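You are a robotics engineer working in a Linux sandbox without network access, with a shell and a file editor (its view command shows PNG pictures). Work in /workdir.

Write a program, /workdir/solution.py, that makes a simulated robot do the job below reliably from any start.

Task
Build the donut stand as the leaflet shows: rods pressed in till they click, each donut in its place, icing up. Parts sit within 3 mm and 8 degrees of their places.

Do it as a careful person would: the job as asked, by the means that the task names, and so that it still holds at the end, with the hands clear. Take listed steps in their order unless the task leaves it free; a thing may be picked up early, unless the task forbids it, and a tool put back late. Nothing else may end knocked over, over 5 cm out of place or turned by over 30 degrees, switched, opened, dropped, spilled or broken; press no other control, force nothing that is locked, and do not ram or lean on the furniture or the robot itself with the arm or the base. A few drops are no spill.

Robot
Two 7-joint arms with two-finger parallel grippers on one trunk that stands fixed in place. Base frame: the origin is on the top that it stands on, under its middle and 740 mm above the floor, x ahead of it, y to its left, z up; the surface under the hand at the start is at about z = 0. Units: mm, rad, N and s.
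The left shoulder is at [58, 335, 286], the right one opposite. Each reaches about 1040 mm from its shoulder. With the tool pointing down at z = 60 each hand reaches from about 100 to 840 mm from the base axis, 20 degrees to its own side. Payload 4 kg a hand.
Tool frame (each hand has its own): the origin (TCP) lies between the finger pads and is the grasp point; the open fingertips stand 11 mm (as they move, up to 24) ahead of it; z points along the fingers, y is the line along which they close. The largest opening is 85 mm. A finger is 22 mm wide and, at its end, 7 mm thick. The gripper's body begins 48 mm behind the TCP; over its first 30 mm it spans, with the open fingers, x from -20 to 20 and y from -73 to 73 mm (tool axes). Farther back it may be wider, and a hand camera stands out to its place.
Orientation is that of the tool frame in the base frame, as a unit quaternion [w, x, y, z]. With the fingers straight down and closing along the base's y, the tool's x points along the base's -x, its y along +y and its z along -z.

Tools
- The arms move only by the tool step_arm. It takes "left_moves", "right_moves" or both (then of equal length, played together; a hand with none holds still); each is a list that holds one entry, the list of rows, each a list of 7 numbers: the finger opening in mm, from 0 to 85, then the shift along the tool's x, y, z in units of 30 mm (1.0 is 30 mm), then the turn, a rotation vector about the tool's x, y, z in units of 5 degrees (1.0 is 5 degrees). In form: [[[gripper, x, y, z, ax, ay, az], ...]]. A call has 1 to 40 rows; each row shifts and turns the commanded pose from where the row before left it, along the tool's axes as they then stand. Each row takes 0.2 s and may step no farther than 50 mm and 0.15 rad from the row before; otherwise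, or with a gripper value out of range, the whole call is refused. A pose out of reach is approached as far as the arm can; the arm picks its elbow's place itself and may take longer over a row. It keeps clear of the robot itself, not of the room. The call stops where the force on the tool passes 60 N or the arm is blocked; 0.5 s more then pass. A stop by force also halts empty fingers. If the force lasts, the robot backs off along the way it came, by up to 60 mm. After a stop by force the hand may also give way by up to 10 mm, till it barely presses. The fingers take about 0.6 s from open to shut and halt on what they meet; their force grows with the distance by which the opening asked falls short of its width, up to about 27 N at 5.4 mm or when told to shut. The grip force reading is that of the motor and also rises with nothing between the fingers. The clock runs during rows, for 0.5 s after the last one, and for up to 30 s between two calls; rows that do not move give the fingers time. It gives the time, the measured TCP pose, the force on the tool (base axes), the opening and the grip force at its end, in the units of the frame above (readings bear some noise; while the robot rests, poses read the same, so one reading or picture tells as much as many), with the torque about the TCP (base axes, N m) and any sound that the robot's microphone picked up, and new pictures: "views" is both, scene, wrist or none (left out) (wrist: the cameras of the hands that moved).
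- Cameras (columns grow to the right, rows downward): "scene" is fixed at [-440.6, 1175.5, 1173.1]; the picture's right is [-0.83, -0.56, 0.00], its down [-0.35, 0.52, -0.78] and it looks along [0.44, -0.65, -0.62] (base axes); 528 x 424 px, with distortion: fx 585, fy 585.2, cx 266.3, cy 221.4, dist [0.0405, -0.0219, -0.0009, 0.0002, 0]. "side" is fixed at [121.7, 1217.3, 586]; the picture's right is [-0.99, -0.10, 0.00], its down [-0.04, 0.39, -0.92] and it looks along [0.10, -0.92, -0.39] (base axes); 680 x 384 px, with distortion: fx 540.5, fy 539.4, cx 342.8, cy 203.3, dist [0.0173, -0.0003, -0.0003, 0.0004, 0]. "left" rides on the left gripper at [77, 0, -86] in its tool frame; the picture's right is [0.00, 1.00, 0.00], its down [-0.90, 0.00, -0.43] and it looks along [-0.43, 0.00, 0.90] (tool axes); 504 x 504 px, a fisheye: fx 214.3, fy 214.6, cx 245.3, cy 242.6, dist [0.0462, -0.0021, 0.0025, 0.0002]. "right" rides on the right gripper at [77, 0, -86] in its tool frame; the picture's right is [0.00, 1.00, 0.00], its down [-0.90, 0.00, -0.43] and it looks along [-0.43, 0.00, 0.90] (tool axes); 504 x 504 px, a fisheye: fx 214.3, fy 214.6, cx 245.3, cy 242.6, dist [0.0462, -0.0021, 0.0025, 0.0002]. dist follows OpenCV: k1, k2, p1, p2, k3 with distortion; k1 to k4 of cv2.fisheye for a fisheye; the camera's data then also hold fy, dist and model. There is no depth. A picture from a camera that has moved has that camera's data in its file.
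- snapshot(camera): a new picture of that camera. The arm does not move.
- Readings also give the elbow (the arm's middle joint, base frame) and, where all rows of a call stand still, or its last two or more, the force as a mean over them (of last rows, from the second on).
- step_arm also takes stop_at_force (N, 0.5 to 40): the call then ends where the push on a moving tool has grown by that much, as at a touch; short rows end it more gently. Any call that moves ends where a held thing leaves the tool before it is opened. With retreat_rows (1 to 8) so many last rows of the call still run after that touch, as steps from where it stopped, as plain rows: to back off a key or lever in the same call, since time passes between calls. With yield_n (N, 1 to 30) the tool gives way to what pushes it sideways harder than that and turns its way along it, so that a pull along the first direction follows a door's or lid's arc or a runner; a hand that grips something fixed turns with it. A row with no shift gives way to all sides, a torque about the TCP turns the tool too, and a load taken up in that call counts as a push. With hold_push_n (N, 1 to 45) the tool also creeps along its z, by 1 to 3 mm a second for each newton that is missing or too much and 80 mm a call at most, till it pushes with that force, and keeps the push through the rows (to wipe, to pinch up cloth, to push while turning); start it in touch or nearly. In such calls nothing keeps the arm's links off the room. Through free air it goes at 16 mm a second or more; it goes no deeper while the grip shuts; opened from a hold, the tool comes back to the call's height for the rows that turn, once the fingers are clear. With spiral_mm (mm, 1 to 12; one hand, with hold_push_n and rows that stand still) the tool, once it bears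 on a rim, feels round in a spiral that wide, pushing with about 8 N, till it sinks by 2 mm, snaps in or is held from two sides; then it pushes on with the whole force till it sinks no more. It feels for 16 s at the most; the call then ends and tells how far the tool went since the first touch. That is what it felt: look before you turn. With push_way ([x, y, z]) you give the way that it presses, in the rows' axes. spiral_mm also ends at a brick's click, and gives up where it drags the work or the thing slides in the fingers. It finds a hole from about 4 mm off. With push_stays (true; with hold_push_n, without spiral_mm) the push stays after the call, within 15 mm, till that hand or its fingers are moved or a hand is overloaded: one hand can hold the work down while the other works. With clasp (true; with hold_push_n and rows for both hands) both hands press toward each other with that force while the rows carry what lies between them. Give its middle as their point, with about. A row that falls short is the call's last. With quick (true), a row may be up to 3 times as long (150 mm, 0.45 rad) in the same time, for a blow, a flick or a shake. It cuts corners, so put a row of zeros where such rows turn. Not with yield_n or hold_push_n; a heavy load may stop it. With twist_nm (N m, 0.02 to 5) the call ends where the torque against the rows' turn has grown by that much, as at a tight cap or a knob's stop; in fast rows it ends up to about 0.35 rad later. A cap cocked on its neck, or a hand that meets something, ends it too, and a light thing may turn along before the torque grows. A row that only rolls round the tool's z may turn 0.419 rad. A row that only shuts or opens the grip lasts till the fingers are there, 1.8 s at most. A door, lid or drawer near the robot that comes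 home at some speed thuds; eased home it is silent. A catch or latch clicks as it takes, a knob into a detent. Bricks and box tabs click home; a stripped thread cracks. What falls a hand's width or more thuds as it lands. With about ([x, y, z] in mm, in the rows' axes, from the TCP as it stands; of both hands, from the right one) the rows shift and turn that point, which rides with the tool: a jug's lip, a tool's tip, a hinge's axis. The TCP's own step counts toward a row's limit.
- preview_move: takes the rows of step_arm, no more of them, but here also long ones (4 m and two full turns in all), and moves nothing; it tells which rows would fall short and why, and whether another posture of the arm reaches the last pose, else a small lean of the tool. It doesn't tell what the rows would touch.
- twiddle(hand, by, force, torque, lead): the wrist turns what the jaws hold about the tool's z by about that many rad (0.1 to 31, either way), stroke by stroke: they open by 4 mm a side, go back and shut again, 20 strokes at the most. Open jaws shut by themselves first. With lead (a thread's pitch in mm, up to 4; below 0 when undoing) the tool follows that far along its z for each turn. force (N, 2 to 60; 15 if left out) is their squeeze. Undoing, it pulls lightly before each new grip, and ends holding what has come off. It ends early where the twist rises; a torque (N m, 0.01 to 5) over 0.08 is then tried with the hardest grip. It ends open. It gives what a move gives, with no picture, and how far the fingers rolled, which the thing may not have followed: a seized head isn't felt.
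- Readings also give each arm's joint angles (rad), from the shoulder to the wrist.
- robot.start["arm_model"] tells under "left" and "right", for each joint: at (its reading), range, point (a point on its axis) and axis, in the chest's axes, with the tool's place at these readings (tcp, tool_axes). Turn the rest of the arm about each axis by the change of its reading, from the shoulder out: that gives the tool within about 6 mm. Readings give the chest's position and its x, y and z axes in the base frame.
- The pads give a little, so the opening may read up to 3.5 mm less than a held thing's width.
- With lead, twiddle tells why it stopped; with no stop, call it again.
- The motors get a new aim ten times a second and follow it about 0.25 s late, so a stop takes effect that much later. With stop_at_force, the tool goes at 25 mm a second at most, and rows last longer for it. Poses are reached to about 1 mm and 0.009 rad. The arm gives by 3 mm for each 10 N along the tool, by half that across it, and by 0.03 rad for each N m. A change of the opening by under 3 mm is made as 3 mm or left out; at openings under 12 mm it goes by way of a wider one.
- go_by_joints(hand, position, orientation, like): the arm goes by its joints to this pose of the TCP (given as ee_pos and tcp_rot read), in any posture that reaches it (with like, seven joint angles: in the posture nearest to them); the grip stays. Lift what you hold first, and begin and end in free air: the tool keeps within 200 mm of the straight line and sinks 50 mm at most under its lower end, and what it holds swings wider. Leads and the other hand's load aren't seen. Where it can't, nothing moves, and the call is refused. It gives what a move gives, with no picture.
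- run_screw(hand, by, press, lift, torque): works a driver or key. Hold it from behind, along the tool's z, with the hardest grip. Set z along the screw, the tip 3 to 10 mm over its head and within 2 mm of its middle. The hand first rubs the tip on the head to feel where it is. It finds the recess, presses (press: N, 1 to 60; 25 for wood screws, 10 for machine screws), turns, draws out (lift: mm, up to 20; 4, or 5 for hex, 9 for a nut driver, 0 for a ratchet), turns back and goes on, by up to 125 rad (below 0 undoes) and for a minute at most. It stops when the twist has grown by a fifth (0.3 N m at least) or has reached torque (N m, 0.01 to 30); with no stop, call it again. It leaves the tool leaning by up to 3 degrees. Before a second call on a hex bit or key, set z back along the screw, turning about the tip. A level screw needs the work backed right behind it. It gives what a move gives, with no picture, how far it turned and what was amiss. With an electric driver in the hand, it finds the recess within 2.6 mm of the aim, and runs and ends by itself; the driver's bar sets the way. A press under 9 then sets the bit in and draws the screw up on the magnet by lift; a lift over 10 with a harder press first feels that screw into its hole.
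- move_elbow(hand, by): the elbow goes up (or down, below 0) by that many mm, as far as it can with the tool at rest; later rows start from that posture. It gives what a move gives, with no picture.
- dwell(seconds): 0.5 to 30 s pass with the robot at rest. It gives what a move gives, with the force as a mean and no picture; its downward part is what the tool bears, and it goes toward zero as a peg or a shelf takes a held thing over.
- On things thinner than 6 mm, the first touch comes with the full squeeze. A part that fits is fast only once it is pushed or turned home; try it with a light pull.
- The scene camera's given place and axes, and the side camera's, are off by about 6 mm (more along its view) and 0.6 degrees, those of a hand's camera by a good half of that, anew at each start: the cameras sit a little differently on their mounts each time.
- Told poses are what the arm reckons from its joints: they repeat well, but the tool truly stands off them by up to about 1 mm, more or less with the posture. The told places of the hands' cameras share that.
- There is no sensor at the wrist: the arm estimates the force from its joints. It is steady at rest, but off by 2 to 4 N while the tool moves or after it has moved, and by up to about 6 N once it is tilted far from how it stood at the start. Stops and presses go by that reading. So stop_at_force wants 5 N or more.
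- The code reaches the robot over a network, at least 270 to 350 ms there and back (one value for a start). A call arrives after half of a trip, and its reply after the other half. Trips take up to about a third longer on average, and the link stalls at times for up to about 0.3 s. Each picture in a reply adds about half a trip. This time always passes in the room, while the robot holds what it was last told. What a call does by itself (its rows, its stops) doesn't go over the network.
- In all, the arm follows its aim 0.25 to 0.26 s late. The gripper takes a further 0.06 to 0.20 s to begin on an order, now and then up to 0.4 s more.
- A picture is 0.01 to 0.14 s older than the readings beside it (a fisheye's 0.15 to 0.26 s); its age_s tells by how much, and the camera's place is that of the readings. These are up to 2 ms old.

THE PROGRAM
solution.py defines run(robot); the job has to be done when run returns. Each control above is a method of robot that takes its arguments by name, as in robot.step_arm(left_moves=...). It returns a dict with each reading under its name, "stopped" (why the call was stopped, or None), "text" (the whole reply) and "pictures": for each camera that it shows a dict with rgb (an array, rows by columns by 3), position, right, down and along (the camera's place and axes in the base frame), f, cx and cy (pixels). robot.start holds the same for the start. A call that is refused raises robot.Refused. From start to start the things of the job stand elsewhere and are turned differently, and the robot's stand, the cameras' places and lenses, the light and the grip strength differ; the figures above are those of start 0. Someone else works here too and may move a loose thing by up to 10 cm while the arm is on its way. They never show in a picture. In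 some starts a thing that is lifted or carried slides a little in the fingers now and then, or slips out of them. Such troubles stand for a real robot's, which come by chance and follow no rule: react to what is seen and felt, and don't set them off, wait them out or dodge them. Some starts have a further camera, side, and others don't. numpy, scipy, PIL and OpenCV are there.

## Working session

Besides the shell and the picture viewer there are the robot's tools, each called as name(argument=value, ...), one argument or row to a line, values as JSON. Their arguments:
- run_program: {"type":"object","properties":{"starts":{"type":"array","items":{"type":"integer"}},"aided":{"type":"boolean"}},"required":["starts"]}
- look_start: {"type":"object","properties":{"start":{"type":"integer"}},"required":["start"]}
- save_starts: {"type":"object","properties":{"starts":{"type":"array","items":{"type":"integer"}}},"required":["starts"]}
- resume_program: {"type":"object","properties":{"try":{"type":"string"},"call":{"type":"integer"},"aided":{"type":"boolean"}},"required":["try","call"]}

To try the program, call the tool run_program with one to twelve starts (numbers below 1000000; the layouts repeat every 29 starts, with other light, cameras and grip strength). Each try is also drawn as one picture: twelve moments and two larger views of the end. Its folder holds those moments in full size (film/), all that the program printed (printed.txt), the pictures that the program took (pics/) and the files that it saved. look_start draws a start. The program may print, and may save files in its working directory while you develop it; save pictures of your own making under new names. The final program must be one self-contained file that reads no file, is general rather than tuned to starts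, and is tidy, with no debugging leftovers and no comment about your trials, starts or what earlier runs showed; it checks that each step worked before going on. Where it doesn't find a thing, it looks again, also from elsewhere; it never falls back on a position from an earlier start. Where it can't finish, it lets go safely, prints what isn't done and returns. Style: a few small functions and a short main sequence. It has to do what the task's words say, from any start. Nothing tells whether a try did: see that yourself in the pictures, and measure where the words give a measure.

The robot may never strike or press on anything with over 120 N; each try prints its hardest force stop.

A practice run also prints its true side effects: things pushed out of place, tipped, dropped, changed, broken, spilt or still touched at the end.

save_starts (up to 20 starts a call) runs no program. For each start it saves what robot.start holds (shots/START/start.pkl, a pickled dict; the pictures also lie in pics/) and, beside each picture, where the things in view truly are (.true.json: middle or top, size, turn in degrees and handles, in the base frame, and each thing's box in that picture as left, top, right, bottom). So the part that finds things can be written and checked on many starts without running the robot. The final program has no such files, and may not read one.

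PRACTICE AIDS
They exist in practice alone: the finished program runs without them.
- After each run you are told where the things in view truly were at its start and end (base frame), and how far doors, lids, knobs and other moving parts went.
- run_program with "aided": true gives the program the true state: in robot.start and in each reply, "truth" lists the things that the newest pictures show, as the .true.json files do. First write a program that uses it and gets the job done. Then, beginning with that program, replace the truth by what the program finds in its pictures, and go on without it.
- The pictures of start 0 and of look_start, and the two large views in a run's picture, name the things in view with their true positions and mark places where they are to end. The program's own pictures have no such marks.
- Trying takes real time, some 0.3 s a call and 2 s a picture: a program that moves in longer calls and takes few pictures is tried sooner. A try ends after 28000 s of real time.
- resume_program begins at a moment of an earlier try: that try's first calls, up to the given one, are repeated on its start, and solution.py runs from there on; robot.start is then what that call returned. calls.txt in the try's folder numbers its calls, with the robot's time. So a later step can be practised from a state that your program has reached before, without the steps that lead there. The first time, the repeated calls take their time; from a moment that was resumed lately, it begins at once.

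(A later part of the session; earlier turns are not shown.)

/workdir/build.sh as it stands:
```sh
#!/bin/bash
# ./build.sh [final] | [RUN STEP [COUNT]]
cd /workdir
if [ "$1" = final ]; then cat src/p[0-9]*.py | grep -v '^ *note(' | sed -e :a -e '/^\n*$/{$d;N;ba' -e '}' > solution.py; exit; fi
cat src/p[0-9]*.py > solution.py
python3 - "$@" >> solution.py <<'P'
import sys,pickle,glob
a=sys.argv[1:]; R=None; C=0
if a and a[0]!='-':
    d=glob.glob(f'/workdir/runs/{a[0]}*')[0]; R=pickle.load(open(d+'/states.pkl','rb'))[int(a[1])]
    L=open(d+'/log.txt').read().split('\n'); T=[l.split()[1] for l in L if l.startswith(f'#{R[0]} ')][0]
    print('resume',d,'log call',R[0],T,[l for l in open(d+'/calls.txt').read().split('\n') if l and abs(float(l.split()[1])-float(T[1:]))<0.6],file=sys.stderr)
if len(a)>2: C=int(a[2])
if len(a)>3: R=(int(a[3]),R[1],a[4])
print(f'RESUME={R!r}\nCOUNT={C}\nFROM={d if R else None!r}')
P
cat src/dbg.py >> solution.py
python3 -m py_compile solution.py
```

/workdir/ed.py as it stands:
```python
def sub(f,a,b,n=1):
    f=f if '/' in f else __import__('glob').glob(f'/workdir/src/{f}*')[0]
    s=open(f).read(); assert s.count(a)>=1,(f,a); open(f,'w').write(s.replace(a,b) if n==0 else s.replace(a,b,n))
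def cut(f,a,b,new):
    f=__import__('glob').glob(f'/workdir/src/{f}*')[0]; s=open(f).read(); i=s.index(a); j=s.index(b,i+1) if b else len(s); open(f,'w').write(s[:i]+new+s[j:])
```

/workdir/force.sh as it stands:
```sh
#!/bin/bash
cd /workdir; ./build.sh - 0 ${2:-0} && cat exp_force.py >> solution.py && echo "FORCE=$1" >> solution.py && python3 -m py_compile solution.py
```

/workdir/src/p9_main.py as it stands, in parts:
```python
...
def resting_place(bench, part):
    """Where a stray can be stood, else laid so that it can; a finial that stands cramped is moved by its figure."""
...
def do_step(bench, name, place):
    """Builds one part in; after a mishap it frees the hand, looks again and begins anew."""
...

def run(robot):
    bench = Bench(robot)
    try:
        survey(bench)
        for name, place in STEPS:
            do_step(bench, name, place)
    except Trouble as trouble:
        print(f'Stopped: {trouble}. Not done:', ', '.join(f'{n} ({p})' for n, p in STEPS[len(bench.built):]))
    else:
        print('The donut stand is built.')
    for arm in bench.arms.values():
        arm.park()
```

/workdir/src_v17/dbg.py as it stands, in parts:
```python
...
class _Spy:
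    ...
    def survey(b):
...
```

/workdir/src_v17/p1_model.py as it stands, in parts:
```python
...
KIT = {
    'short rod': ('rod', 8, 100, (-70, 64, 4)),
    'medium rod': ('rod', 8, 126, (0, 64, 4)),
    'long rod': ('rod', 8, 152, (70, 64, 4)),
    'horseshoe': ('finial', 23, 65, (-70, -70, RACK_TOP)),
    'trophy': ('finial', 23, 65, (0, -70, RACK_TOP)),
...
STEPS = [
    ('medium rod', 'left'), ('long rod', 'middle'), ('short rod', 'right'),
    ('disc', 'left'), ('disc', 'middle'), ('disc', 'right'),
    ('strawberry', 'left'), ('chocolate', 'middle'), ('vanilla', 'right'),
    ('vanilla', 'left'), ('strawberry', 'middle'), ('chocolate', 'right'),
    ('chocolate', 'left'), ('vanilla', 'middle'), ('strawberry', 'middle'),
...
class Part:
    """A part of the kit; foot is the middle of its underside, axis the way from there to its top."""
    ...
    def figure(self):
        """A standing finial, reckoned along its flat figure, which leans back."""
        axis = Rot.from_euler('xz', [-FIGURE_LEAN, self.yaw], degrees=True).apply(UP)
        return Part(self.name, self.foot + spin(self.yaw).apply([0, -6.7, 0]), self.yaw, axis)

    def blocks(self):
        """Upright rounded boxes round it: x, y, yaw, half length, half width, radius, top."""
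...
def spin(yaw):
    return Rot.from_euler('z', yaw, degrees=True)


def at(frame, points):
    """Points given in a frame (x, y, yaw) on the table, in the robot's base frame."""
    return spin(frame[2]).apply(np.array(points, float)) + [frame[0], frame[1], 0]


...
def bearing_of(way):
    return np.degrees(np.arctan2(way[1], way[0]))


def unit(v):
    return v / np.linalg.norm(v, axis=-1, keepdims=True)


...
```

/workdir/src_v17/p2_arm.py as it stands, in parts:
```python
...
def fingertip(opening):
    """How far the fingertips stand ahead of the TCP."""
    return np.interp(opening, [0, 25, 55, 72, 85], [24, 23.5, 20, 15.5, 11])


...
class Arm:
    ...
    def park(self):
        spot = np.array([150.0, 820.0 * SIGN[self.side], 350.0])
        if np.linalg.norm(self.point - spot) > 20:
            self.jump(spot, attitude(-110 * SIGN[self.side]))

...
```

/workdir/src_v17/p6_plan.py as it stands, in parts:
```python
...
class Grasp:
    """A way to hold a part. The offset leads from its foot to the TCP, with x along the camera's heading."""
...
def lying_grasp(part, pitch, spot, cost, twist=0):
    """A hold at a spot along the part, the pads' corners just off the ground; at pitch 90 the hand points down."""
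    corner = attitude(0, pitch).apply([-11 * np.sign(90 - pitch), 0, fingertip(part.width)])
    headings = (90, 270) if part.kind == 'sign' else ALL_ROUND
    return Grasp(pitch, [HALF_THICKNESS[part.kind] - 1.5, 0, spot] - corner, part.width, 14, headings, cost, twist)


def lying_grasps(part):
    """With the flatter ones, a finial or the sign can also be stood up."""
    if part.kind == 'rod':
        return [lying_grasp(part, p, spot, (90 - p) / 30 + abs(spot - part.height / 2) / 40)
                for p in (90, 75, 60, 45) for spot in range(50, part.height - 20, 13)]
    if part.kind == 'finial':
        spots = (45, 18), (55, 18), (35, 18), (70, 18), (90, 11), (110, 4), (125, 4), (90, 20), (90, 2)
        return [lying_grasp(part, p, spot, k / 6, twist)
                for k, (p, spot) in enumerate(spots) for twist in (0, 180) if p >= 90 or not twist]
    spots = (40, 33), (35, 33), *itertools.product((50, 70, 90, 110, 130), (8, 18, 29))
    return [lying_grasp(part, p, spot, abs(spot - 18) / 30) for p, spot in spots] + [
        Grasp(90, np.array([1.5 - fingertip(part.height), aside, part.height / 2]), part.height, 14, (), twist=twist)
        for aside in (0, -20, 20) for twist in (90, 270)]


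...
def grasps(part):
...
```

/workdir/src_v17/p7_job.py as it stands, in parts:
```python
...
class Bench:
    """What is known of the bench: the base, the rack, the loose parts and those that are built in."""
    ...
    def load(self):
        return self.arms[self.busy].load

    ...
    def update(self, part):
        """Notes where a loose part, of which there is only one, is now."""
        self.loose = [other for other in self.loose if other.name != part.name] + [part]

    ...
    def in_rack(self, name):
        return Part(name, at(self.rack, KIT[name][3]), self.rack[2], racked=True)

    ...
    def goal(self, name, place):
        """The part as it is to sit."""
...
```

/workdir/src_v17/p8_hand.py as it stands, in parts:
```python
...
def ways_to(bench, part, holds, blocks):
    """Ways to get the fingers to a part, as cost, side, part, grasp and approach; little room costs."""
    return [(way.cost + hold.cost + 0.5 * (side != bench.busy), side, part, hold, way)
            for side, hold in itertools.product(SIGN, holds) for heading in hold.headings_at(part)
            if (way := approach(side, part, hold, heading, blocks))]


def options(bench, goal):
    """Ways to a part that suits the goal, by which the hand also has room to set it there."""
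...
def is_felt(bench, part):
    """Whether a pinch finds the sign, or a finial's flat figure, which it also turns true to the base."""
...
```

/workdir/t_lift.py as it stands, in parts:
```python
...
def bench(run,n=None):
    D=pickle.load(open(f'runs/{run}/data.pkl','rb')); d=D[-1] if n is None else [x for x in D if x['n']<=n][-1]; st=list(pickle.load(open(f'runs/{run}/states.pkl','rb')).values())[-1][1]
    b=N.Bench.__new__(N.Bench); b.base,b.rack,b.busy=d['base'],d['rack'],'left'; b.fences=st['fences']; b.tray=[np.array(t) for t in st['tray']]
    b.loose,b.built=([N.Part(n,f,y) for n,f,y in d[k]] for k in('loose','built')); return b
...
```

```bash
cd /workdir && grep -H " bound " runs/0[3-6]*/log.txt | cut -c6-90 | tail -40; for s in 183 184 185; do echo == $s; n=$(grep -n "STEP 18" runs/067_start$s/log.txt | head -1 | cut -d: -f1); sed -n "$n,\$p" runs/067_start$s/log.txt | grep -v " \. \| base \| rack \|picture\|stock\|felt\|near\|REFUSED" | cut -c1-130 | head -34; done
```

```text
059_start146/log.txt:#313 t672 bound 17.89 [1.60 0.10 -0.60]
059_start146/log.txt:#346 t721 bound 28.50 [1.00 1.80 -3.50]
059_start146/log.txt:#347 t723 bound 23.30 [0.50 1.00 -3.20]
059_start146/log.txt:#348 t724 bound 20.80 [1.30 0.60 -2.50]
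059_start150/log.txt:#441 t917 bound 27.88 [1.30 -1.10 -0.40]
059_start150/log.txt:#442 t918 bound 19.49 [1.30 0.30 -0.30]
060_start149/log.txt:#341 t726 bound 84.49 [-0.10 -0.30 -1.70]
060_start149/log.txt:#342 t728 bound 84.00 [-1.30 -1.20 -1.60]
060_start149/log.txt:#343 t729 bound 78.71 [-1.10 -0.20 -0.60]
065_start168/log.txt:#205 t453 bound 33.03 [-3.10 1.50 -3.00]
065_start168/log.txt:#206 t454 bound 30.43 [-5.40 0.60 -2.60]
065_start168/log.txt:#207 t455 bound 27.73 [-4.00 0.30 -2.00]
065_start169/log.txt:#203 t419 bound 67.20 [-2.50 -0.40 -0.40]
065_start169/log.txt:#204 t420 bound 56.99 [-1.60 -0.70 -1.50]
065_start169/log.txt:#205 t423 bound 30.49 [-3.20 0.60 -1.10]
065_start169/log.txt:#242 t493 bound 103.60 [-2.10 -0.30 -1.90]
065_start169/log.txt:#243 t497 bound 45.70 [-2.80 1.30 -1.50]
065_start170/log.txt:#245 t533 bound 83.12 [0.60 -0.60 0.30]
065_start170/log.txt:#246 t536 bound 40.70 [1.10 -2.50 -0.20]
065_start170/log.txt:#247 t537 bound 34.20 [0.30 -1.80 -0.60]
065_start172/log.txt:#269 t581 bound 67.31 [-0.30 1.70 -1.10]
065_start172/log.txt:#270 t584 bound 26.71 [0.30 0.60 -1.80]
065_start172/log.txt:#271 t586 bound 8.41 [0.00 1.70 -1.70]
065_start173/log.txt:#240 t541 bound 121.98 [-2.80 0.40 -0.60]
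065_start173/log.txt:#241 t542 bound 121.17 [-4.50 -0.90 -0.30]
065_start173/log.txt:#242 t544 bound 121.07 [-3.30 -2.60 1.00]
065_start174/log.txt:#204 t434 bound 64.71 [-0.10 5.20 -2.20]
065_start174/log.txt:#205 t436 bound 55.51 [-1.40 6.00 -1.00]
065_start174/log.txt:#275 t553 bound 34.04 [-0.20 3.50 -2.80]
065_start176/log.txt:#208 t438 bound 70.59 [-3.50 1.60 -2.90]
065_start176/log.txt:#303 t603 bound 32.07 [2.90 -0.50 2.80]
065_start176/log.txt:#304 t605 bound 24.06 [2.90 -0.80 1.20]
067_start178/log.txt:#220 t465 bound 93.10 [1.90 1.30 -1.30]
067_start178/log.txt:#221 t469 bound 14.10 [0.80 0.50 -2.10]
067_start182/log.txt:#395 t826 bound 39.68 [1.50 0.30 -2.90]
067_start182/log.txt:#396 t827 bound 39.48 [-0.40 0.70 -2.40]
067_start182/log.txt:#397 t829 bound 38.98 [1.40 0.50 -3.00]
067_start183/log.txt:#286 t586 bound 34.92 [-0.50 1.70 -1.00]
067_start183/log.txt:#287 t588 bound 32.32 [3.10 0.70 -3.50]
067_start183/log.txt:#288 t589 bound 28.13 [0.30 1.70 -1.30]
== 183
#920 t1846 STEP 18 sign slot
#920 t1846 take sign left -20 6 180 0.86
#932 t1868 grip 6.00 42.40 [-0.04 0.46 0.60]
#938 t1876 FORCED [235.60 -258.10 327.60]
#938 t1876 TROUBLE forced drop
#959 t1929 stray sign 0.76 [262.88 -140.24 17.94] [-1.00 -0.05 0.07] 91.71
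#959 t1929 take sign right 0 0 90 2.23
#967 t1983 drag [44.94 2.34 0.00] [-4.50 -1.10 2.20] [44.99 2.42 -7.45]
#981 t2010 stray sign 0.52 [295.49 -138.94 6.95] [-0.94 -0.01 -0.33] -88.44
#981 t2010 take sign right 20 0 270 0.55
#989 t2059 drag [-41.37 -17.71 0.00] [1.40 -2.30 0.60] [-42.10 -17.59 -7.41]
#1003 t2083 stray sign 0.53 [266.85 -152.06 8.09] [-0.91 -0.02 -0.42] 92.73
#1003 t2083 take sign left 0 0 90 0.67
#1012 t2137 drag [44.99 0.83 0.00] [-0.30 1.20 -3.20] [45.56 0.86 -9.60]
#1027 t2165 stray sign 0.45 [303.65 -154.67 4.68] [-1.00 -0.02 -0.02] -88.85
#1027 t2165 take sign right 0 0 90 0.85
#1035 t2221 drag [44.99 0.88 0.00] [-2.80 -0.10 -0.90] [46.05 0.32 -8.08]
#1049 t2245 stray sign 0.48 [339.97 -153.74 3.85] [-1.00 -0.02 -0.00] 91.38
#1049 t2245 take sign right 0 0 180 0.78
#1057 t2294 drag [41.15 18.22 0.00] [-1.70 -3.40 0.00] [42.07 18.40 -7.05]
#1071 t2315 stray sign 0.48 [369.15 -145.32 4.29] [-0.98 -0.19 0.01] 100.79
#1071 t2315 TROUBLE it does not come free
#1092 t2367 stray sign 0.56 [368.95 -145.63 3.03] [-0.98 -0.18 -0.01] 100.31
#1092 t2367 take sign right 0 0 90 0.66
#1100 t2418 drag [44.27 8.05 0.00] [-2.80 -1.20 -1.00] [43.61 8.02 -8.93]
#1113 t2440 stray sign 0.34 [403.03 -139.10 1.55] [-0.98 -0.18 -0.03] 100.17
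#1113 t2440 take sign right 0 0 90 0.55
#1121 t2486 drag [44.29 7.97 0.00] [-3.60 0.60 -1.90] [44.94 7.93 -8.40]
#1134 t2506 stray sign 0.35 [438.71 -132.21 3.19] [-0.99 -0.16 -0.03] -80.62
#1134 t2506 take sign right 0 0 90 0.62
#1142 t2543 drag [-44.40 -7.32 0.00] [1.00 -0.50 -1.90] [-43.56 -7.64 -7.59]
#1155 t2560 stray sign 0.40 [399.51 -138.94 3.14] [-0.99 -0.16 0.02] -80.91
#1155 t2560 take sign right 0 0 90 0.56
#1163 t2610 drag [44.43 7.17 0.00] [0.00 -1.30 -1.20] [45.06 6.68 -7.54]
== 184
#904 t1690 STEP 18 sign slot
#904 t1690 take sign right 26 6 180 1.16
#917 t1715 grip 6.10 35.70 [-0.11 0.33 0.31]
#923 t1726 FORCED [193.20 -13.20 327.70]
#923 t1726 TROUBLE forced drop
#943 t1776 stray sign 0.72 [177.98 -20.96 17.12] [-0.39 0.92 0.04] 22.39
#943 t1776 take sign left 90 37 0 0.93
#956 t1820 grip 40.10 36.90 [-0.29 0.74 -6.44]
#957 t1822 TROUBLE the fingers missed it
#979 t1880 stray sign 0.70 [177.90 -21.29 16.46] [-0.38 0.92 0.03] -158.08
#979 t1880 take sign right 0 0 0 0.74
#987 t1923 drag [17.27 -41.55 0.00] [0.50 0.10 -0.40] [17.70 -41.79 -8.80]
#1000 t1943 stray sign 0.45 [188.16 -62.65 7.92] [-0.41 0.90 -0.13] -154.03
#1000 t1943 take sign right 90 37 0 1.61
#1013 t1981 grip 26.40 0.10 [-0.10 -0.40 0.60]
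#1019 t1991 TROUBLE it slipped out of the fingers
#1040 t2041 stray sign 0.42 [190.59 -68.63 8.61] [-0.46 0.89 -0.06] 28.02
#1040 t2041 take sign right 0 0 180 1.07
#1048 t2094 drag [3.72 -44.85 0.00] [-0.10 -1.30 -1.10] [3.31 -44.18 -8.90]
#1061 t2122 stray sign 0.51 [198.93 -97.69 5.00] [-0.29 0.96 0.04] 17.33
#1061 t2122 take sign left 90 37 0 0.48
#1075 t2170 grip 40.50 36.40 [0.00 -0.10 0.17]
#1076 t2172 TROUBLE the fingers missed it
#1098 t2230 stray sign 0.46 [198.97 -96.38 4.39] [-0.29 0.95 0.13] 17.45
#1098 t2230 take sign right 0 0 180 1.00
#1106 t2274 drag [-28.58 34.76 0.00] [0.70 -1.70 -1.40] [-29.40 35.00 -8.79]
#1119 t2294 stray sign 0.45 [178.65 -70.59 3.16] [-0.52 0.85 0.00] -148.74
#1119 t2294 take sign right 90 37 0 0.81
#1132 t2331 grip 40.10 36.90 [-0.90 0.60 -0.03]
#1133 t2332 TROUBLE the fingers missed it
#1135 t2336 GAVE UP sign
== 185
#944 t1888 STEP 18 sign slot
#944 t1888 take sign right 36 72 270 0.62
#957 t1915 grip 70.00 35.30 [-0.48 0.31 0.69]
#963 t1923 FORCED [181.00 -274.30 322.30]
#963 t1923 TROUBLE forced drop
#984 t1972 stray sign 0.05 [107.48 -310.43 11.92] [0.09 -0.90 0.43] 60.67
#984 t1972 stray sign 0 [106.00 -328.30 20.00] [0.00 0.00 1.00] 0.00
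#984 t1972 stray sign 0 [130.00 -418.30 20.00] [0.00 0.00 1.00] 0.00
#996 t2001 stray sign 0.07 [179.79 -295.30 67.10] [-0.07 1.00 0.02] 16.22
#996 t2001 take sign right 36 72 270 0.63
#1008 t2032 grip 39.90 35.00 [-0.15 0.18 0.69]
#1009 t2034 TROUBLE the fingers missed it
#1030 t2083 stray sign 0.64 [124.67 -286.20 15.85] [0.38 0.92 -0.08] 159.05
#1030 t2083 take sign right 35 0 90 2.04
#1039 t2118 drag [-34.31 83.20 0.00] [0.20 -1.70 2.90] [-33.39 84.30 -0.22]
#1053 t2145 stray sign 0.75 [125.01 -284.31 18.58] [0.41 0.90 -0.14] 158.54
#1053 t2145 take sign right 35 0 90 1.71
#1062 t2180 drag [-15.98 42.07 0.00] [-0.70 0.80 3.10] [-14.59 41.83 -2.75]
#1075 t2204 stray sign 0.71 [123.41 -283.74 17.95] [0.40 0.91 -0.06] -22.69
#1075 t2204 take sign right 35 0 90 2.04
#1084 t2241 drag [-16.21 41.98 0.00] [-0.60 -0.20 0.30] [-15.67 43.44 -3.21]
#1097 t2266 stray sign 0.73 [123.41 -283.90 17.97] [0.41 0.91 -0.05] 156.69
#1097 t2266 take sign right 35 0 90 2.08
#1106 t2302 drag [-16.02 42.05 0.00] [-0.60 0.40 0.00] [-14.69 42.52 -3.14]
#1119 t2326 stray sign 0.72 [122.22 -283.17 17.42] [0.44 0.88 -0.18] 157.29
#1119 t2326 take sign right 35 0 90 2.50
#1128 t2362 drag [-14.11 42.73 0.00] [-1.70 1.70 1.30] [-12.87 43.80 -2.89]
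#1141 t2386 stray sign 0.70 [121.78 -283.43 17.63] [0.44 0.88 -0.20] 157.90
#1141 t2386 TROUBLE it does not come free
#1162 t2443 stray sign -0.17 [350.33 -231.54 -0.29] [0.14 0.24 0.96] -12.01
#1173 t2466 stray sign 0.70 [122.22 -282.54 18.49] [0.43 0.89 -0.15] -22.91
#1173 t2466 take sign right 35 0 90 2.27
#1182 t2502 drag [-14.67 42.54 0.00] [-1.30 -0.40 2.40] [-13.25 42.61 -3.86]
#1195 t2526 stray sign 0.71 [121.96 -282.10 19.22] [0.41 0.90 -0.16] 158.64
```

```bash
cd /workdir && python3 - <<'E'
from ed import *
sub('p6',"""    return [lying_grasp(part, p, spot, abs(spot - 18) / 30) for p, spot in spots] + [
        Grasp(90, np.array([1.5 - fingertip(part.height), aside, part.height / 2]), part.height, 14, (), twist=twist)""","""    span = part.height + 3
    return [lying_grasp(part, p, spot, abs(spot - 18) / 30) for p, spot in spots] + [
        Grasp(90, np.array([1.5 - fingertip(span), aside, part.height / 2]), span, 14, (), twist=twist)""")
E
./build.sh - 0 0; cat > t183.py <<'E'
from t_lift import *
import collections
np.set_printoptions(precision=1,suppress=True)
b=bench('067_start183',1049); b.setbacks=collections.Counter()
print(b.base,b.rack,N.at(b.base,[[144,67,0],[144,-67,0],[-144,67,0],[-144,-67,0]]),N.at(b.rack,[[104,89,0],[104,-139,0],[-104,89,0],[-104,-139,0]]))
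for m,ax in (([340,-153.7,3.85],[-1,-.02,0]),([369,-145.6,3],[-.98,-.18,0]),([403,-139,1.5],[-.98,-.18,0])):
    ax=N.unit(np.array(ax)); p=N.Part('sign',np.array(m)-18.5*ax,N.bearing_of(ax),ax); b.update(p)
    print([(s,g.pitch,g.twist,round(c,1)) for c,s,_,g,w in N.ways_to(b,p,N.grasps(p),b.blocks(p))])
    r=N.resting_place(b,p); print(r and (r.foot,r.yaw,r.axis))
for spot in N.at(b.rack, [[x, 45, 20] for x in (-37, 37)]):
  for yaw in range(0,360,45):
    ax=N.spin(yaw).apply([1,0,0]); p=N.Part('sign',spot+3*N.UP-18.5*ax,yaw,ax); b.update(p)
    print(spot,yaw,len(N.ways_to(b,p,N.grasps(p),b.blocks(p))),len(N.options(b,b.in_rack('sign'))),len(N.options(b,b.goal('sign','slot'))))
E
python3 t183.py
```

```text
[268.2 -34.2 201.4] [ 356.2 -318.5  272.7] [[ 158.5 -149.1    0. ]
 [ 109.7  -24.3    0. ]
 [ 426.7  -44.1    0. ]
 [ 377.9   80.7    0. ]] [[ 450.  -418.2    0. ]
 [ 222.2 -429.     0. ]
 [ 440.2 -210.5    0. ]
 [ 212.5 -221.2    0. ]]
[('left', 40, 0, np.float64(2.6)), ('left', 50, 0, np.float64(1.2)), ('left', 50, 0, np.float64(0.9)), ('left', 50, 0, np.float64(1.3)), ('left', 70, 0, np.float64(1.2)), ('left', 70, 0, np.float64(0.9)), ('left', 70, 0, np.float64(1.2)), ('left', 90, 0, np.float64(1.2)), ('left', 90, 0, np.float64(0.8)), ('left', 90, 0, np.float64(1.2)), ('left', 110, 0, np.float64(1.3)), ('left', 110, 0, np.float64(0.9)), ('left', 110, 0, np.float64(1.3)), ('left', 90, 90, np.float64(0.4)), ('left', 90, 270, np.float64(0.6)), ('left', 90, 90, np.float64(0.5)), ('left', 90, 90, np.float64(0.5)), ('left', 90, 270, np.float64(0.5)), ('right', 70, 0, np.float64(2.2)), ('right', 70, 0, np.float64(2.4)), ('right', 90, 0, np.float64(1.9)), ('right', 90, 0, np.float64(1.6)), ('right', 90, 0, np.float64(2.0)), ('right', 110, 0, np.float64(1.7)), ('right',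 110, 0, np.float64(1.3)), ('right', 110, 0, np.float64(1.7)), ('right', 90, 90, np.float64(1.2)), ('right', 90, 270, np.float64(1.4)), ('right', 90, 90, np.float64(1.3)), ('right', 90, 90, np.float64(1.3)), ('right', 90, 270, np.float64(1.3))]
None
[('left', 40, 0, np.float64(1.6)), ('left', 35, 0, np.float64(2.1)), ('left', 50, 0, np.float64(1.1)), ('left', 50, 0, np.float64(0.7)), ('left', 50, 0, np.float64(1.2)), ('left', 70, 0, np.float64(1.0)), ('left', 70, 0, np.float64(0.6)), ('left', 70, 0, np.float64(1.0)), ('left', 90, 0, np.float64(1.0)), ('left', 90, 0, np.float64(0.6)), ('left', 90, 0, np.float64(1.0)), ('left', 90, 90, np.float64(0.5)), ('left', 90, 270, np.float64(1.2)), ('left', 90, 90, np.float64(0.5)), ('left', 90, 90, np.float64(0.5)), ('left', 90, 270, np.float64(0.6)), ('right', 70, 0, np.float64(1.6)), ('right', 70, 0, np.float64(1.3)), ('right', 70, 0, np.float64(2.0)), ('right', 90, 0, np.float64(1.7)), ('right', 90, 0, np.float64(1.3)), ('right', 90, 0, np.float64(1.8)), ('right', 90, 90, np.float64(1.2)), ('right', 90, 270, np.float64(1.8)), ('right', 90, 90, np.float64(1.2)), ('right', 90, 90, np.float64(1.2)), ('right', 90, 270, np.float64(1.2))]
None
[('left', 40, 0, np.float64(1.8)), ('left', 35, 0, np.float64(2.8)), ('left', 50, 0, np.float64(1.1)), ('left', 50, 0, np.float64(0.8)), ('left', 50, 0, np.float64(1.1)), ('left', 70, 0, np.float64(1.1)), ('left', 70, 0, np.float64(0.6)), ('left', 70, 0, np.float64(1.0)), ('left', 90, 0, np.float64(1.3)), ('left', 90, 0, np.float64(1.0)), ('left', 90, 90, np.float64(0.9)), ('left', 90, 270, np.float64(1.2)), ('left', 90, 90, np.float64(0.7)), ('left', 90, 90, np.float64(1.1)), ('left', 90, 270, np.float64(1.2)), ('right', 70, 0, np.float64(1.7)), ('right', 70, 0, np.float64(1.2)), ('right', 70,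 0, np.float64(1.6)), ('right', 90, 0, np.float64(1.9)), ('right', 90, 0, np.float64(1.7)), ('right', 90, 90, np.float64(1.5)), ('right', 90, 270, np.float64(1.8)), ('right', 90, 90, np.float64(1.3)), ('right', 90, 90, np.float64(1.8)), ('right', 90, 270, np.float64(1.8))]
None
[ 399.4 -279.5   20. ] 0 27 0 0
[ 399.4 -279.5   20. ] 45 29 0 0
[ 399.4 -279.5   20. ] 90 10 0 0
[ 399.4 -279.5   20. ] 135 30 0 0
[ 399.4 -279.5   20. ] 180 24 0 0
[ 399.4 -279.5   20. ] 225 23 0 0
[ 399.4 -279.5   20. ] 270 10 0 0
[ 399.4 -279.5   20. ] 315 34 0 0
[ 402.9 -353.4   20. ] 0 14 0 0
[ 402.9 -353.4   20. ] 45 17 0 0
[ 402.9 -353.4   20. ] 90 5 0 0
[ 402.9 -353.4   20. ] 135 21 0 0
[ 402.9 -353.4   20. ] 180 12 0 0
[ 402.9 -353.4   20. ] 225 13 0 0
[ 402.9 -353.4   20. ] 270 5 0 0
[ 402.9 -353.4   20. ] 315 22 0 0
```

```bash
cd /workdir && python3 - <<'E'
from ed import *
cut('p9','def run(robot)',None,'''def review(bench):
    """A later mishap may have nudged a finial: it is pinched true once more, or built in anew if it has come off."""
    for k, (name, place) in enumerate(STEPS):
        if KIT[name][0] == 'finial' and any(bench.setbacks[later] for later, _ in STEPS[k + 1:]):
            finial = next(part for part in bench.built if part.name == name)
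            with contextlib.suppress(Trouble):
                if is_felt(bench, finial):
                    continue
            bench.built.remove(finial)
            do_step(bench, name, place)


def run(robot):
    bench = Bench(robot)
    try:
        survey(bench)
        for name, place in STEPS:
            do_step(bench, name, place)
        review(bench)
    except Trouble as trouble:
        missing = collections.Counter(name for name, _ in STEPS)
        missing.subtract(part.name for part in bench.built)
        print(f'Stopped: {trouble}. Not built in:', ', '.join(missing.elements()))
    else:
        print('The donut stand is built.')
    for arm in bench.arms.values():
        arm.park()
''')
E
./build.sh - 0 0; cat > t_rev.py <<'E'
from t_lift import *
import glob,collections
seen=set()
for f in sorted(glob.glob('runs/0[56]*/states.pkl')):
    run=f.split('/')[1]; lay=int(run.split('start')[1])%29
    try: S=pickle.load(open(f,'rb'))
    except Exception: continue
    if 18 not in S or lay in seen: continue
    seen.add(lay); st=S[18][1]
    b=N.Bench.__new__(N.Bench); b.base,b.rack,b.busy=np.array(st['base']),np.array(st['rack']),'right'; b.fences=st['fences']; b.tray=[np.array(t) for t in st['tray']]
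    b.loose=[]; b.built=[N.Part(n,np.array(f),y) for n,f,y in st['built']]; b.built.append(b.goal('sign','slot'))
    print(run,[round(float(min([c[0] for c in N.ways_to(b,p.figure(),N.grasps(p.figure()),b.blocks(p))],default=99)),2) for p in b.built if p.kind=='finial'],end='; ')
E
python3 t_rev.py; ./force.sh "{'vanilla':1,'sign':1}"
```

```text
057_start137 [0.46, 0.55, 0.49]; 057_start139 [0.55, 0.46, 0.49]; 057_start141 [0.46, 0.46, 0.46]; 057_start144 [0.46, 0.46, 0.46]; 065_start169 [0.48, 0.46, 0.46]; 065_start171 [0.5, 0.46, 0.46]; 065_start172 [0.58, 0.54, 0.54]; 065_start174 [0.46, 0.5, 0.46]; 065_start175 [0.46, 0.46, 0.46]; 065_start177 [0.46, 0.46, 0.46]; 067_start178 [0.48, 0.56, 0.46]; 067_start179 [1.07, 0.69, 0.97]; 067_start180 [0.46, 0.46, 0.46]; 067_start181 [0.46, 0.46, 0.46]; 067_start183 [0.52, 0.46, 0.46]; 067_start184 [0.48, 0.56, 0.5]; 067_start185 [0.46, 0.46, 0.46]; 
```

run_program(
  starts=[182,184,181,176,170,172],
  aided=true,
)

```text
start 182: the program ran to its end; ended at 2049 s after 1013 calls; force stops 0; side effects: none; picture: runs/068_start182/film.png
truly, at the start (base frame, mm): marble base middle [318.0, 101.0, 12.0], turned -89.0 degrees; oak disc middle [266.0, -162.0, 26.0], turned -77.0 degrees; strawberry ring donut middle [309.0, 467.0, 18.0], turned -127.0 degrees; vanilla ring donut middle [388.0, 470.0, 18.0], turned -80.0 degrees; chocolate ring donut middle [230.0, 465.0, 18.0], turned -33.0 degrees; horseshoe finial middle [199.0, -183.0, 52.0], turned -77.0 degrees; oak disc middle [283.0, -235.0, 26.0], turned -77.0 degrees; chocolate ring donut middle [232.0, 386.0, 18.0], turned 155.0 degrees; strawberry ring donut middle [311.0, 388.0, 18.0], turned -158.0 degrees; vanilla ring donut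 middle [390.0, 391.0, 18.0], turned -111.0 degrees; strawberry ring donut middle [314.0, 309.0, 18.0], turned -64.0 degrees; trophy finial middle [215.0, -251.0, 51.0], turned -77.0 degrees; oak disc middle [300.0, -308.0, 26.0], turned -77.0 degrees; vanilla ring donut middle [393.0, 312.0, 18.0], turned 124.0 degrees; chocolate ring donut middle [235.0, 307.0, 18.0], turned 171.0 degrees; rose finial middle [231.0, -320.0, 51.0], turned -77.0 degrees
truly, at the end (base frame, mm): marble base middle [318.0, 101.0, 12.0], turned -89.0 degrees; oak disc middle [333.0, 195.0, 30.0], turned 174.0 degrees; strawberry ring donut middle [334.0, 101.0, 126.0], turned -75.0 degrees; vanilla ring donut middle [333.0, 102.0, 100.0], turned 12.0 degrees; chocolate ring donut middle [333.0, 196.0, 100.0], turned 16.0 degrees; horseshoe finial middle [332.0, 196.0, 153.0], turned -89.0 degrees; oak disc middle [336.0, 6.0, 30.0], turned -87.0 degrees; chocolate ring donut middle [337.0, 5.0, 74.0], turned -63.0 degrees; strawberry ring donut middle [333.0, 103.0, 74.0], turned 114.0 degrees; strawberry ring donut middle [332.0, 197.0, 48.0], turned 145.0 degrees; trophy finial middle [334.0, 101.0, 178.0], turned -89.0 degrees; oak disc middle [334.0, 101.0, 29.0], turned -65.0 degrees; vanilla ring donut middle [337.0, 6.0, 48.0], turned -4.0 degrees; chocolate ring donut middle [334.0, 100.0, 48.0], turned -161.0 degrees; rose finial middle [335.0, 6.0, 126.0], turned -89.0 degrees; name sign middle [267.0, 100.0, 28.0], turned -89.0 degrees
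The vanilla (right): forced drop.
The sign (slot): forced drop.
The donut stand is built.

start 184: the program ran to its end; ended at 2449 s after 1207 calls; force stops 0; side effects: none; picture: runs/068_start184/film.png
truly, at the start (base frame, mm): marble base middle [258.0, 35.0, 12.0], turned -67.0 degrees; oak disc middle [290.0, -206.0, 26.0], turned -68.0 degrees; strawberry ring donut middle [304.0, 426.0, 18.0], turned -131.0 degrees; vanilla ring donut middle [382.0, 423.0, 18.0], turned -84.0 degrees; chocolate ring donut middle [225.0, 428.0, 18.0], turned -37.0 degrees; horseshoe finial middle [227.0, -236.0, 52.0], turned -68.0 degrees; oak disc middle [318.0, -275.0, 26.0], turned -68.0 degrees; chocolate ring donut middle [222.0, 349.0, 18.0], turned 151.0 degrees; strawberry ring donut middle [301.0, 347.0, 18.0], turned -162.0 degrees; vanilla ring donut middle [380.0, 344.0, 18.0], turned -115.0 degrees; strawberry ring donut middle [299.0, 268.0, 18.0], turned -68.0 degrees; trophy finial middle [253.0, -301.0, 51.0], turned -68.0 degrees; oak disc middle [346.0, -345.0, 26.0], turned -68.0 degrees; vanilla ring donut middle [378.0, 266.0, 18.0], turned 120.0 degrees; chocolate ring donut middle [220.0, 270.0, 18.0], turned 167.0 degrees; rose finial middle [279.0, -366.0, 51.0], turned -68.0 degrees
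truly, at the end (base frame, mm): marble base middle [258.0, 35.0, 12.0], turned -67.0 degrees; oak disc middle [235.0, 129.0, 30.0], turned 26.0 degrees; strawberry ring donut middle [273.0, 41.0, 126.0], turned -50.0 degrees; vanilla ring donut middle [273.0, 40.0, 100.0], turned -11.0 degrees; chocolate ring donut middle [235.0, 128.0, 100.0], turned -3.0 degrees; horseshoe finial middle [235.0, 129.0, 153.0], turned -67.0 degrees; oak disc middle [310.0, -46.0, 30.0], turned -156.0 degrees; chocolate ring donut middle [311.0, -46.0, 74.0], turned 70.0 degrees; strawberry ring donut middle [272.0, 39.0, 74.0], turned -109.0 degrees; vanilla ring donut middle [236.0, 127.0, 74.0], turned -163.0 degrees; strawberry ring donut middle [236.0, 128.0, 48.0], turned -56.0 degrees; trophy finial middle [272.0, 41.0, 178.0], turned -67.0 degrees; oak disc middle [273.0, 41.0, 29.0], turned 124.0 degrees; vanilla ring donut middle [310.0, -46.0, 48.0], turned -87.0 degrees; chocolate ring donut middle [273.0, 41.0, 48.0], turned 20.0 degrees; rose finial middle [310.0, -46.0, 126.0], turned -67.0 degrees
The vanilla (right): forced drop.
The strawberry (middle): it is not where it should be.
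The sign (slot): forced drop.
The donut stand is built.

start 181: the program ran to its end; ended at 2858 s after 1319 calls; force stops 0; side effects: none; picture: runs/068_start181/film.png
truly, at the start (base frame, mm): marble base middle [253.0, 38.0, 12.0], turned 71.0 degrees; oak disc middle [351.0, -211.0, 26.0], turned -107.0 degrees; strawberry ring donut middle [320.0, 414.0, 18.0], turned -129.0 degrees; vanilla ring donut middle [399.0, 414.0, 18.0], turned -82.0 degrees; chocolate ring donut middle [241.0, 414.0, 18.0], turned -35.0 degrees; horseshoe finial middle [282.0, -195.0, 52.0], turned -107.0 degrees; oak disc middle [329.0, -282.0, 26.0], turned -107.0 degrees; chocolate ring donut middle [241.0, 335.0, 18.0], turned 153.0 degrees; strawberry ring donut middle [320.0, 335.0, 18.0], turned -160.0 degrees; vanilla ring donut middle [399.0, 335.0, 18.0], turned -113.0 degrees; strawberry ring donut middle [320.0, 256.0, 18.0], turned -66.0 degrees; trophy finial middle [262.0, -262.0, 51.0], turned -107.0 degrees; oak disc middle [307.0, -354.0, 26.0], turned -107.0 degrees; vanilla ring donut middle [399.0, 256.0, 18.0], turned 122.0 degrees; chocolate ring donut middle [241.0, 256.0, 18.0], turned 169.0 degrees; rose finial middle [241.0, -329.0, 51.0], turned -107.0 degrees
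truly, at the end (base frame, mm): marble base middle [253.0, 38.0, 12.0], turned 71.0 degrees; oak disc middle [270.0, 132.0, 30.0], turned -102.0 degrees; strawberry ring donut middle [239.0, 43.0, 126.0], turned -99.0 degrees; vanilla ring donut middle [239.0, 43.0, 100.0], turned -153.0 degrees; chocolate ring donut middle [208.0, -47.0, 100.0], turned -165.0 degrees; horseshoe finial middle [208.0, -47.0, 153.0], turned 70.0 degrees; oak disc middle [238.0, 43.0, 29.0], turned -173.0 degrees; chocolate ring donut middle [269.0, 133.0, 74.0], turned 25.0 degrees; strawberry ring donut middle [237.0, 43.0, 74.0], turned -117.0 degrees; vanilla ring donut middle [207.0, -47.0, 74.0], turned 36.0 degrees; strawberry ring donut middle [208.0, -48.0, 48.0], turned -77.0 degrees; trophy finial middle [239.0, 43.0, 178.0], turned 70.0 degrees; oak disc middle [207.0, -46.0, 30.0], turned -154.0 degrees; vanilla ring donut middle [269.0, 132.0, 48.0], turned -167.0 degrees; chocolate ring donut middle [239.0, 41.0, 48.0], turned -121.0 degrees; rose finial middle [270.0, 133.0, 126.0], turned 70.0 degrees
The strawberry (left): it slipped out of the fingers.
The vanilla (right): forced drop.
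The sign (slot): forced drop.
The sign (slot): it does not come free.
The sign (slot): it does not come free.
The sign (slot): the fingers missed it.
The sign (slot): the right hand did not get to [ 162. -396.   30.] (out of reach).
GAVE UP sign
The donut stand is built.

start 176: the program ran to its end; ended at 1975 s after 1056 calls; force stops 0; side effects: none; picture: runs/068_start176/film.png
truly, at the start (base frame, mm): marble base middle [228.0, 44.0, 12.0], turned -29.0 degrees; oak disc middle [265.0, -191.0, 26.0], turned -73.0 degrees; strawberry ring donut middle [294.0, 405.0, 18.0], turned -133.0 degrees; vanilla ring donut middle [372.0, 399.0, 18.0], turned -86.0 degrees; chocolate ring donut middle [215.0, 411.0, 18.0], turned -39.0 degrees; horseshoe finial middle [200.0, -216.0, 52.0], turned -73.0 degrees; oak disc middle [287.0, -262.0, 26.0], turned -73.0 degrees; chocolate ring donut middle [209.0, 332.0, 18.0], turned 149.0 degrees; strawberry ring donut middle [288.0, 326.0, 18.0], turned -164.0 degrees; vanilla ring donut middle [367.0, 320.0, 18.0], turned -117.0 degrees; strawberry ring donut middle [282.0, 247.0, 18.0], turned -70.0 degrees; trophy finial middle [221.0, -283.0, 51.0], turned -73.0 degrees; oak disc middle [310.0, -334.0, 26.0], turned -73.0 degrees; vanilla ring donut middle [361.0, 242.0, 18.0], turned 118.0 degrees; chocolate ring donut middle [203.0, 253.0, 18.0], turned 165.0 degrees; rose finial middle [242.0, -350.0, 51.0], turned -73.0 degrees
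truly, at the end (base frame, mm): marble base middle [228.0, 44.0, 12.0], turned -29.0 degrees; oak disc middle [152.0, 105.0, 30.0], turned 8.0 degrees; strawberry ring donut middle [236.0, 57.0, 126.0], turned 180.0 degrees; vanilla ring donut middle [235.0, 57.0, 100.0], turned -21.0 degrees; chocolate ring donut middle [151.0, 105.0, 100.0], turned -146.0 degrees; horseshoe finial middle [153.0, 105.0, 153.0], turned -29.0 degrees; oak disc middle [319.0, 12.0, 30.0], turned -161.0 degrees; chocolate ring donut middle [319.0, 12.0, 74.0], turned -139.0 degrees; strawberry ring donut middle [234.0, 59.0, 74.0], turned 126.0 degrees; vanilla ring donut middle [317.0, 11.0, 48.0], turned 157.0 degrees; strawberry ring donut middle [153.0, 105.0, 48.0], turned -25.0 degrees; trophy finial middle [235.0, 58.0, 178.0], turned -30.0 degrees; oak disc middle [236.0, 58.0, 29.0], turned 95.0 degrees; vanilla ring donut middle [151.0, 105.0, 74.0], turned -57.0 degrees; chocolate ring donut middle [237.0, 59.0, 48.0], turned -146.0 degrees; rose finial middle [318.0, 11.0, 126.0], turned -30.0 degrees
The vanilla (right): forced drop.
The sign (slot): forced drop.
The donut stand is built.

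start 170: the program ran to its end; ended at 2149 s after 1093 calls; force stops 0; side effects: none; picture: runs/068_start170/film.png
truly, at the start (base frame, mm): marble base middle [350.0, 35.0, 12.0], turned 104.0 degrees; oak disc middle [293.0, -193.0, 26.0], turned -89.0 degrees; strawberry ring donut middle [304.0, 415.0, 18.0], turned -129.0 degrees; vanilla ring donut middle [383.0, 415.0, 18.0], turned -82.0 degrees; chocolate ring donut middle [225.0, 416.0, 18.0], turned -35.0 degrees; horseshoe finial middle [223.0, -199.0, 52.0], turned -89.0 degrees; oak disc middle [294.0, -268.0, 26.0], turned -89.0 degrees; chocolate ring donut middle [224.0, 337.0, 18.0], turned 153.0 degrees; strawberry ring donut middle [303.0, 336.0, 18.0], turned -160.0 degrees; vanilla ring donut middle [382.0, 336.0, 18.0], turned -113.0 degrees; strawberry ring donut middle [303.0, 257.0, 18.0], turned -66.0 degrees; trophy finial middle [224.0, -269.0, 51.0], turned -89.0 degrees; oak disc middle [295.0, -343.0, 26.0], turned -89.0 degrees; vanilla ring donut middle [381.0, 257.0, 18.0], turned 122.0 degrees; chocolate ring donut middle [224.0, 258.0, 18.0], turned 169.0 degrees; rose finial middle [225.0, -339.0, 51.0], turned -89.0 degrees
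truly, at the end (base frame, mm): marble base middle [350.0, 35.0, 12.0], turned 104.0 degrees; oak disc middle [334.0, 32.0, 29.0], turned 179.0 degrees; strawberry ring donut middle [336.0, 30.0, 126.0], turned -27.0 degrees; vanilla ring donut middle [337.0, 31.0, 100.0], turned 63.0 degrees; chocolate ring donut middle [355.0, -61.0, 100.0], turned -173.0 degrees; horseshoe finial middle [357.0, -61.0, 153.0], turned 104.0 degrees; oak disc middle [312.0, 124.0, 30.0], turned 93.0 degrees; chocolate ring donut middle [313.0, 122.0, 74.0], turned -122.0 degrees; strawberry ring donut middle [333.0, 32.0, 74.0], turned -95.0 degrees; vanilla ring donut middle [355.0, -61.0, 74.0], turned 11.0 degrees; strawberry ring donut middle [357.0, -62.0, 48.0], turned -85.0 degrees; trophy finial middle [335.0, 31.0, 178.0], turned 104.0 degrees; oak disc middle [356.0, -61.0, 30.0], turned -162.0 degrees; vanilla ring donut middle [314.0, 123.0, 48.0], turned -89.0 degrees; chocolate ring donut middle [336.0, 33.0, 48.0], turned -126.0 degrees; rose finial middle [312.0, 124.0, 126.0], turned 103.0 degrees
The vanilla (right): forced drop.
The sign (slot): forced drop.
The donut stand is built.

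start 172: the program ran to its end; ended at 2140 s after 1075 calls; force stops 0; side effects: none; picture: runs/068_start172/film.png
truly, at the start (base frame, mm): marble base middle [281.0, 32.0, 12.0], turned -19.0 degrees; oak disc middle [302.0, -189.0, 26.0], turned -86.0 degrees; strawberry ring donut middle [293.0, 407.0, 18.0], turned -135.0 degrees; vanilla ring donut middle [371.0, 399.0, 18.0], turned -88.0 degrees; chocolate ring donut middle [214.0, 414.0, 18.0], turned -41.0 degrees; horseshoe finial middle [233.0, -199.0, 52.0], turned -86.0 degrees; oak disc middle [307.0, -264.0, 26.0], turned -86.0 degrees; chocolate ring donut middle [206.0, 336.0, 18.0], turned 147.0 degrees; strawberry ring donut middle [285.0, 328.0, 18.0], turned -166.0 degrees; vanilla ring donut middle [364.0, 320.0, 18.0], turned -119.0 degrees; strawberry ring donut middle [277.0, 249.0, 18.0], turned -72.0 degrees; trophy finial middle [237.0, -269.0, 51.0], turned -86.0 degrees; oak disc middle [312.0, -339.0, 26.0], turned -86.0 degrees; vanilla ring donut middle [356.0, 242.0, 18.0], turned 116.0 degrees; chocolate ring donut middle [199.0, 257.0, 18.0], turned 163.0 degrees; rose finial middle [242.0, -339.0, 51.0], turned -86.0 degrees
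truly, at the end (base frame, mm): marble base middle [281.0, 32.0, 12.0], turned -19.0 degrees; oak disc middle [285.0, 47.0, 29.0], turned -124.0 degrees; strawberry ring donut middle [287.0, 48.0, 126.0], turned -35.0 degrees; vanilla ring donut middle [287.0, 47.0, 100.0], turned -28.0 degrees; chocolate ring donut middle [195.0, 80.0, 100.0], turned -141.0 degrees; horseshoe finial middle [196.0, 78.0, 153.0], turned -20.0 degrees; oak disc middle [196.0, 79.0, 30.0], turned 15.0 degrees; chocolate ring donut middle [375.0, 15.0, 74.0], turned -91.0 degrees; strawberry ring donut middle [287.0, 48.0, 74.0], turned -88.0 degrees; vanilla ring donut middle [195.0, 80.0, 74.0], turned -179.0 degrees; strawberry ring donut middle [197.0, 79.0, 48.0], turned 107.0 degrees; trophy finial middle [286.0, 47.0, 178.0], turned -20.0 degrees; oak disc middle [375.0, 15.0, 30.0], turned 154.0 degrees; vanilla ring donut middle [376.0, 16.0, 48.0], turned -15.0 degrees; chocolate ring donut middle [287.0, 48.0, 48.0], turned -17.0 degrees; rose finial middle [376.0, 15.0, 126.0], turned -20.0 degrees
The vanilla (right): forced drop.
The sign (slot): forced drop.
The donut stand is built.
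```

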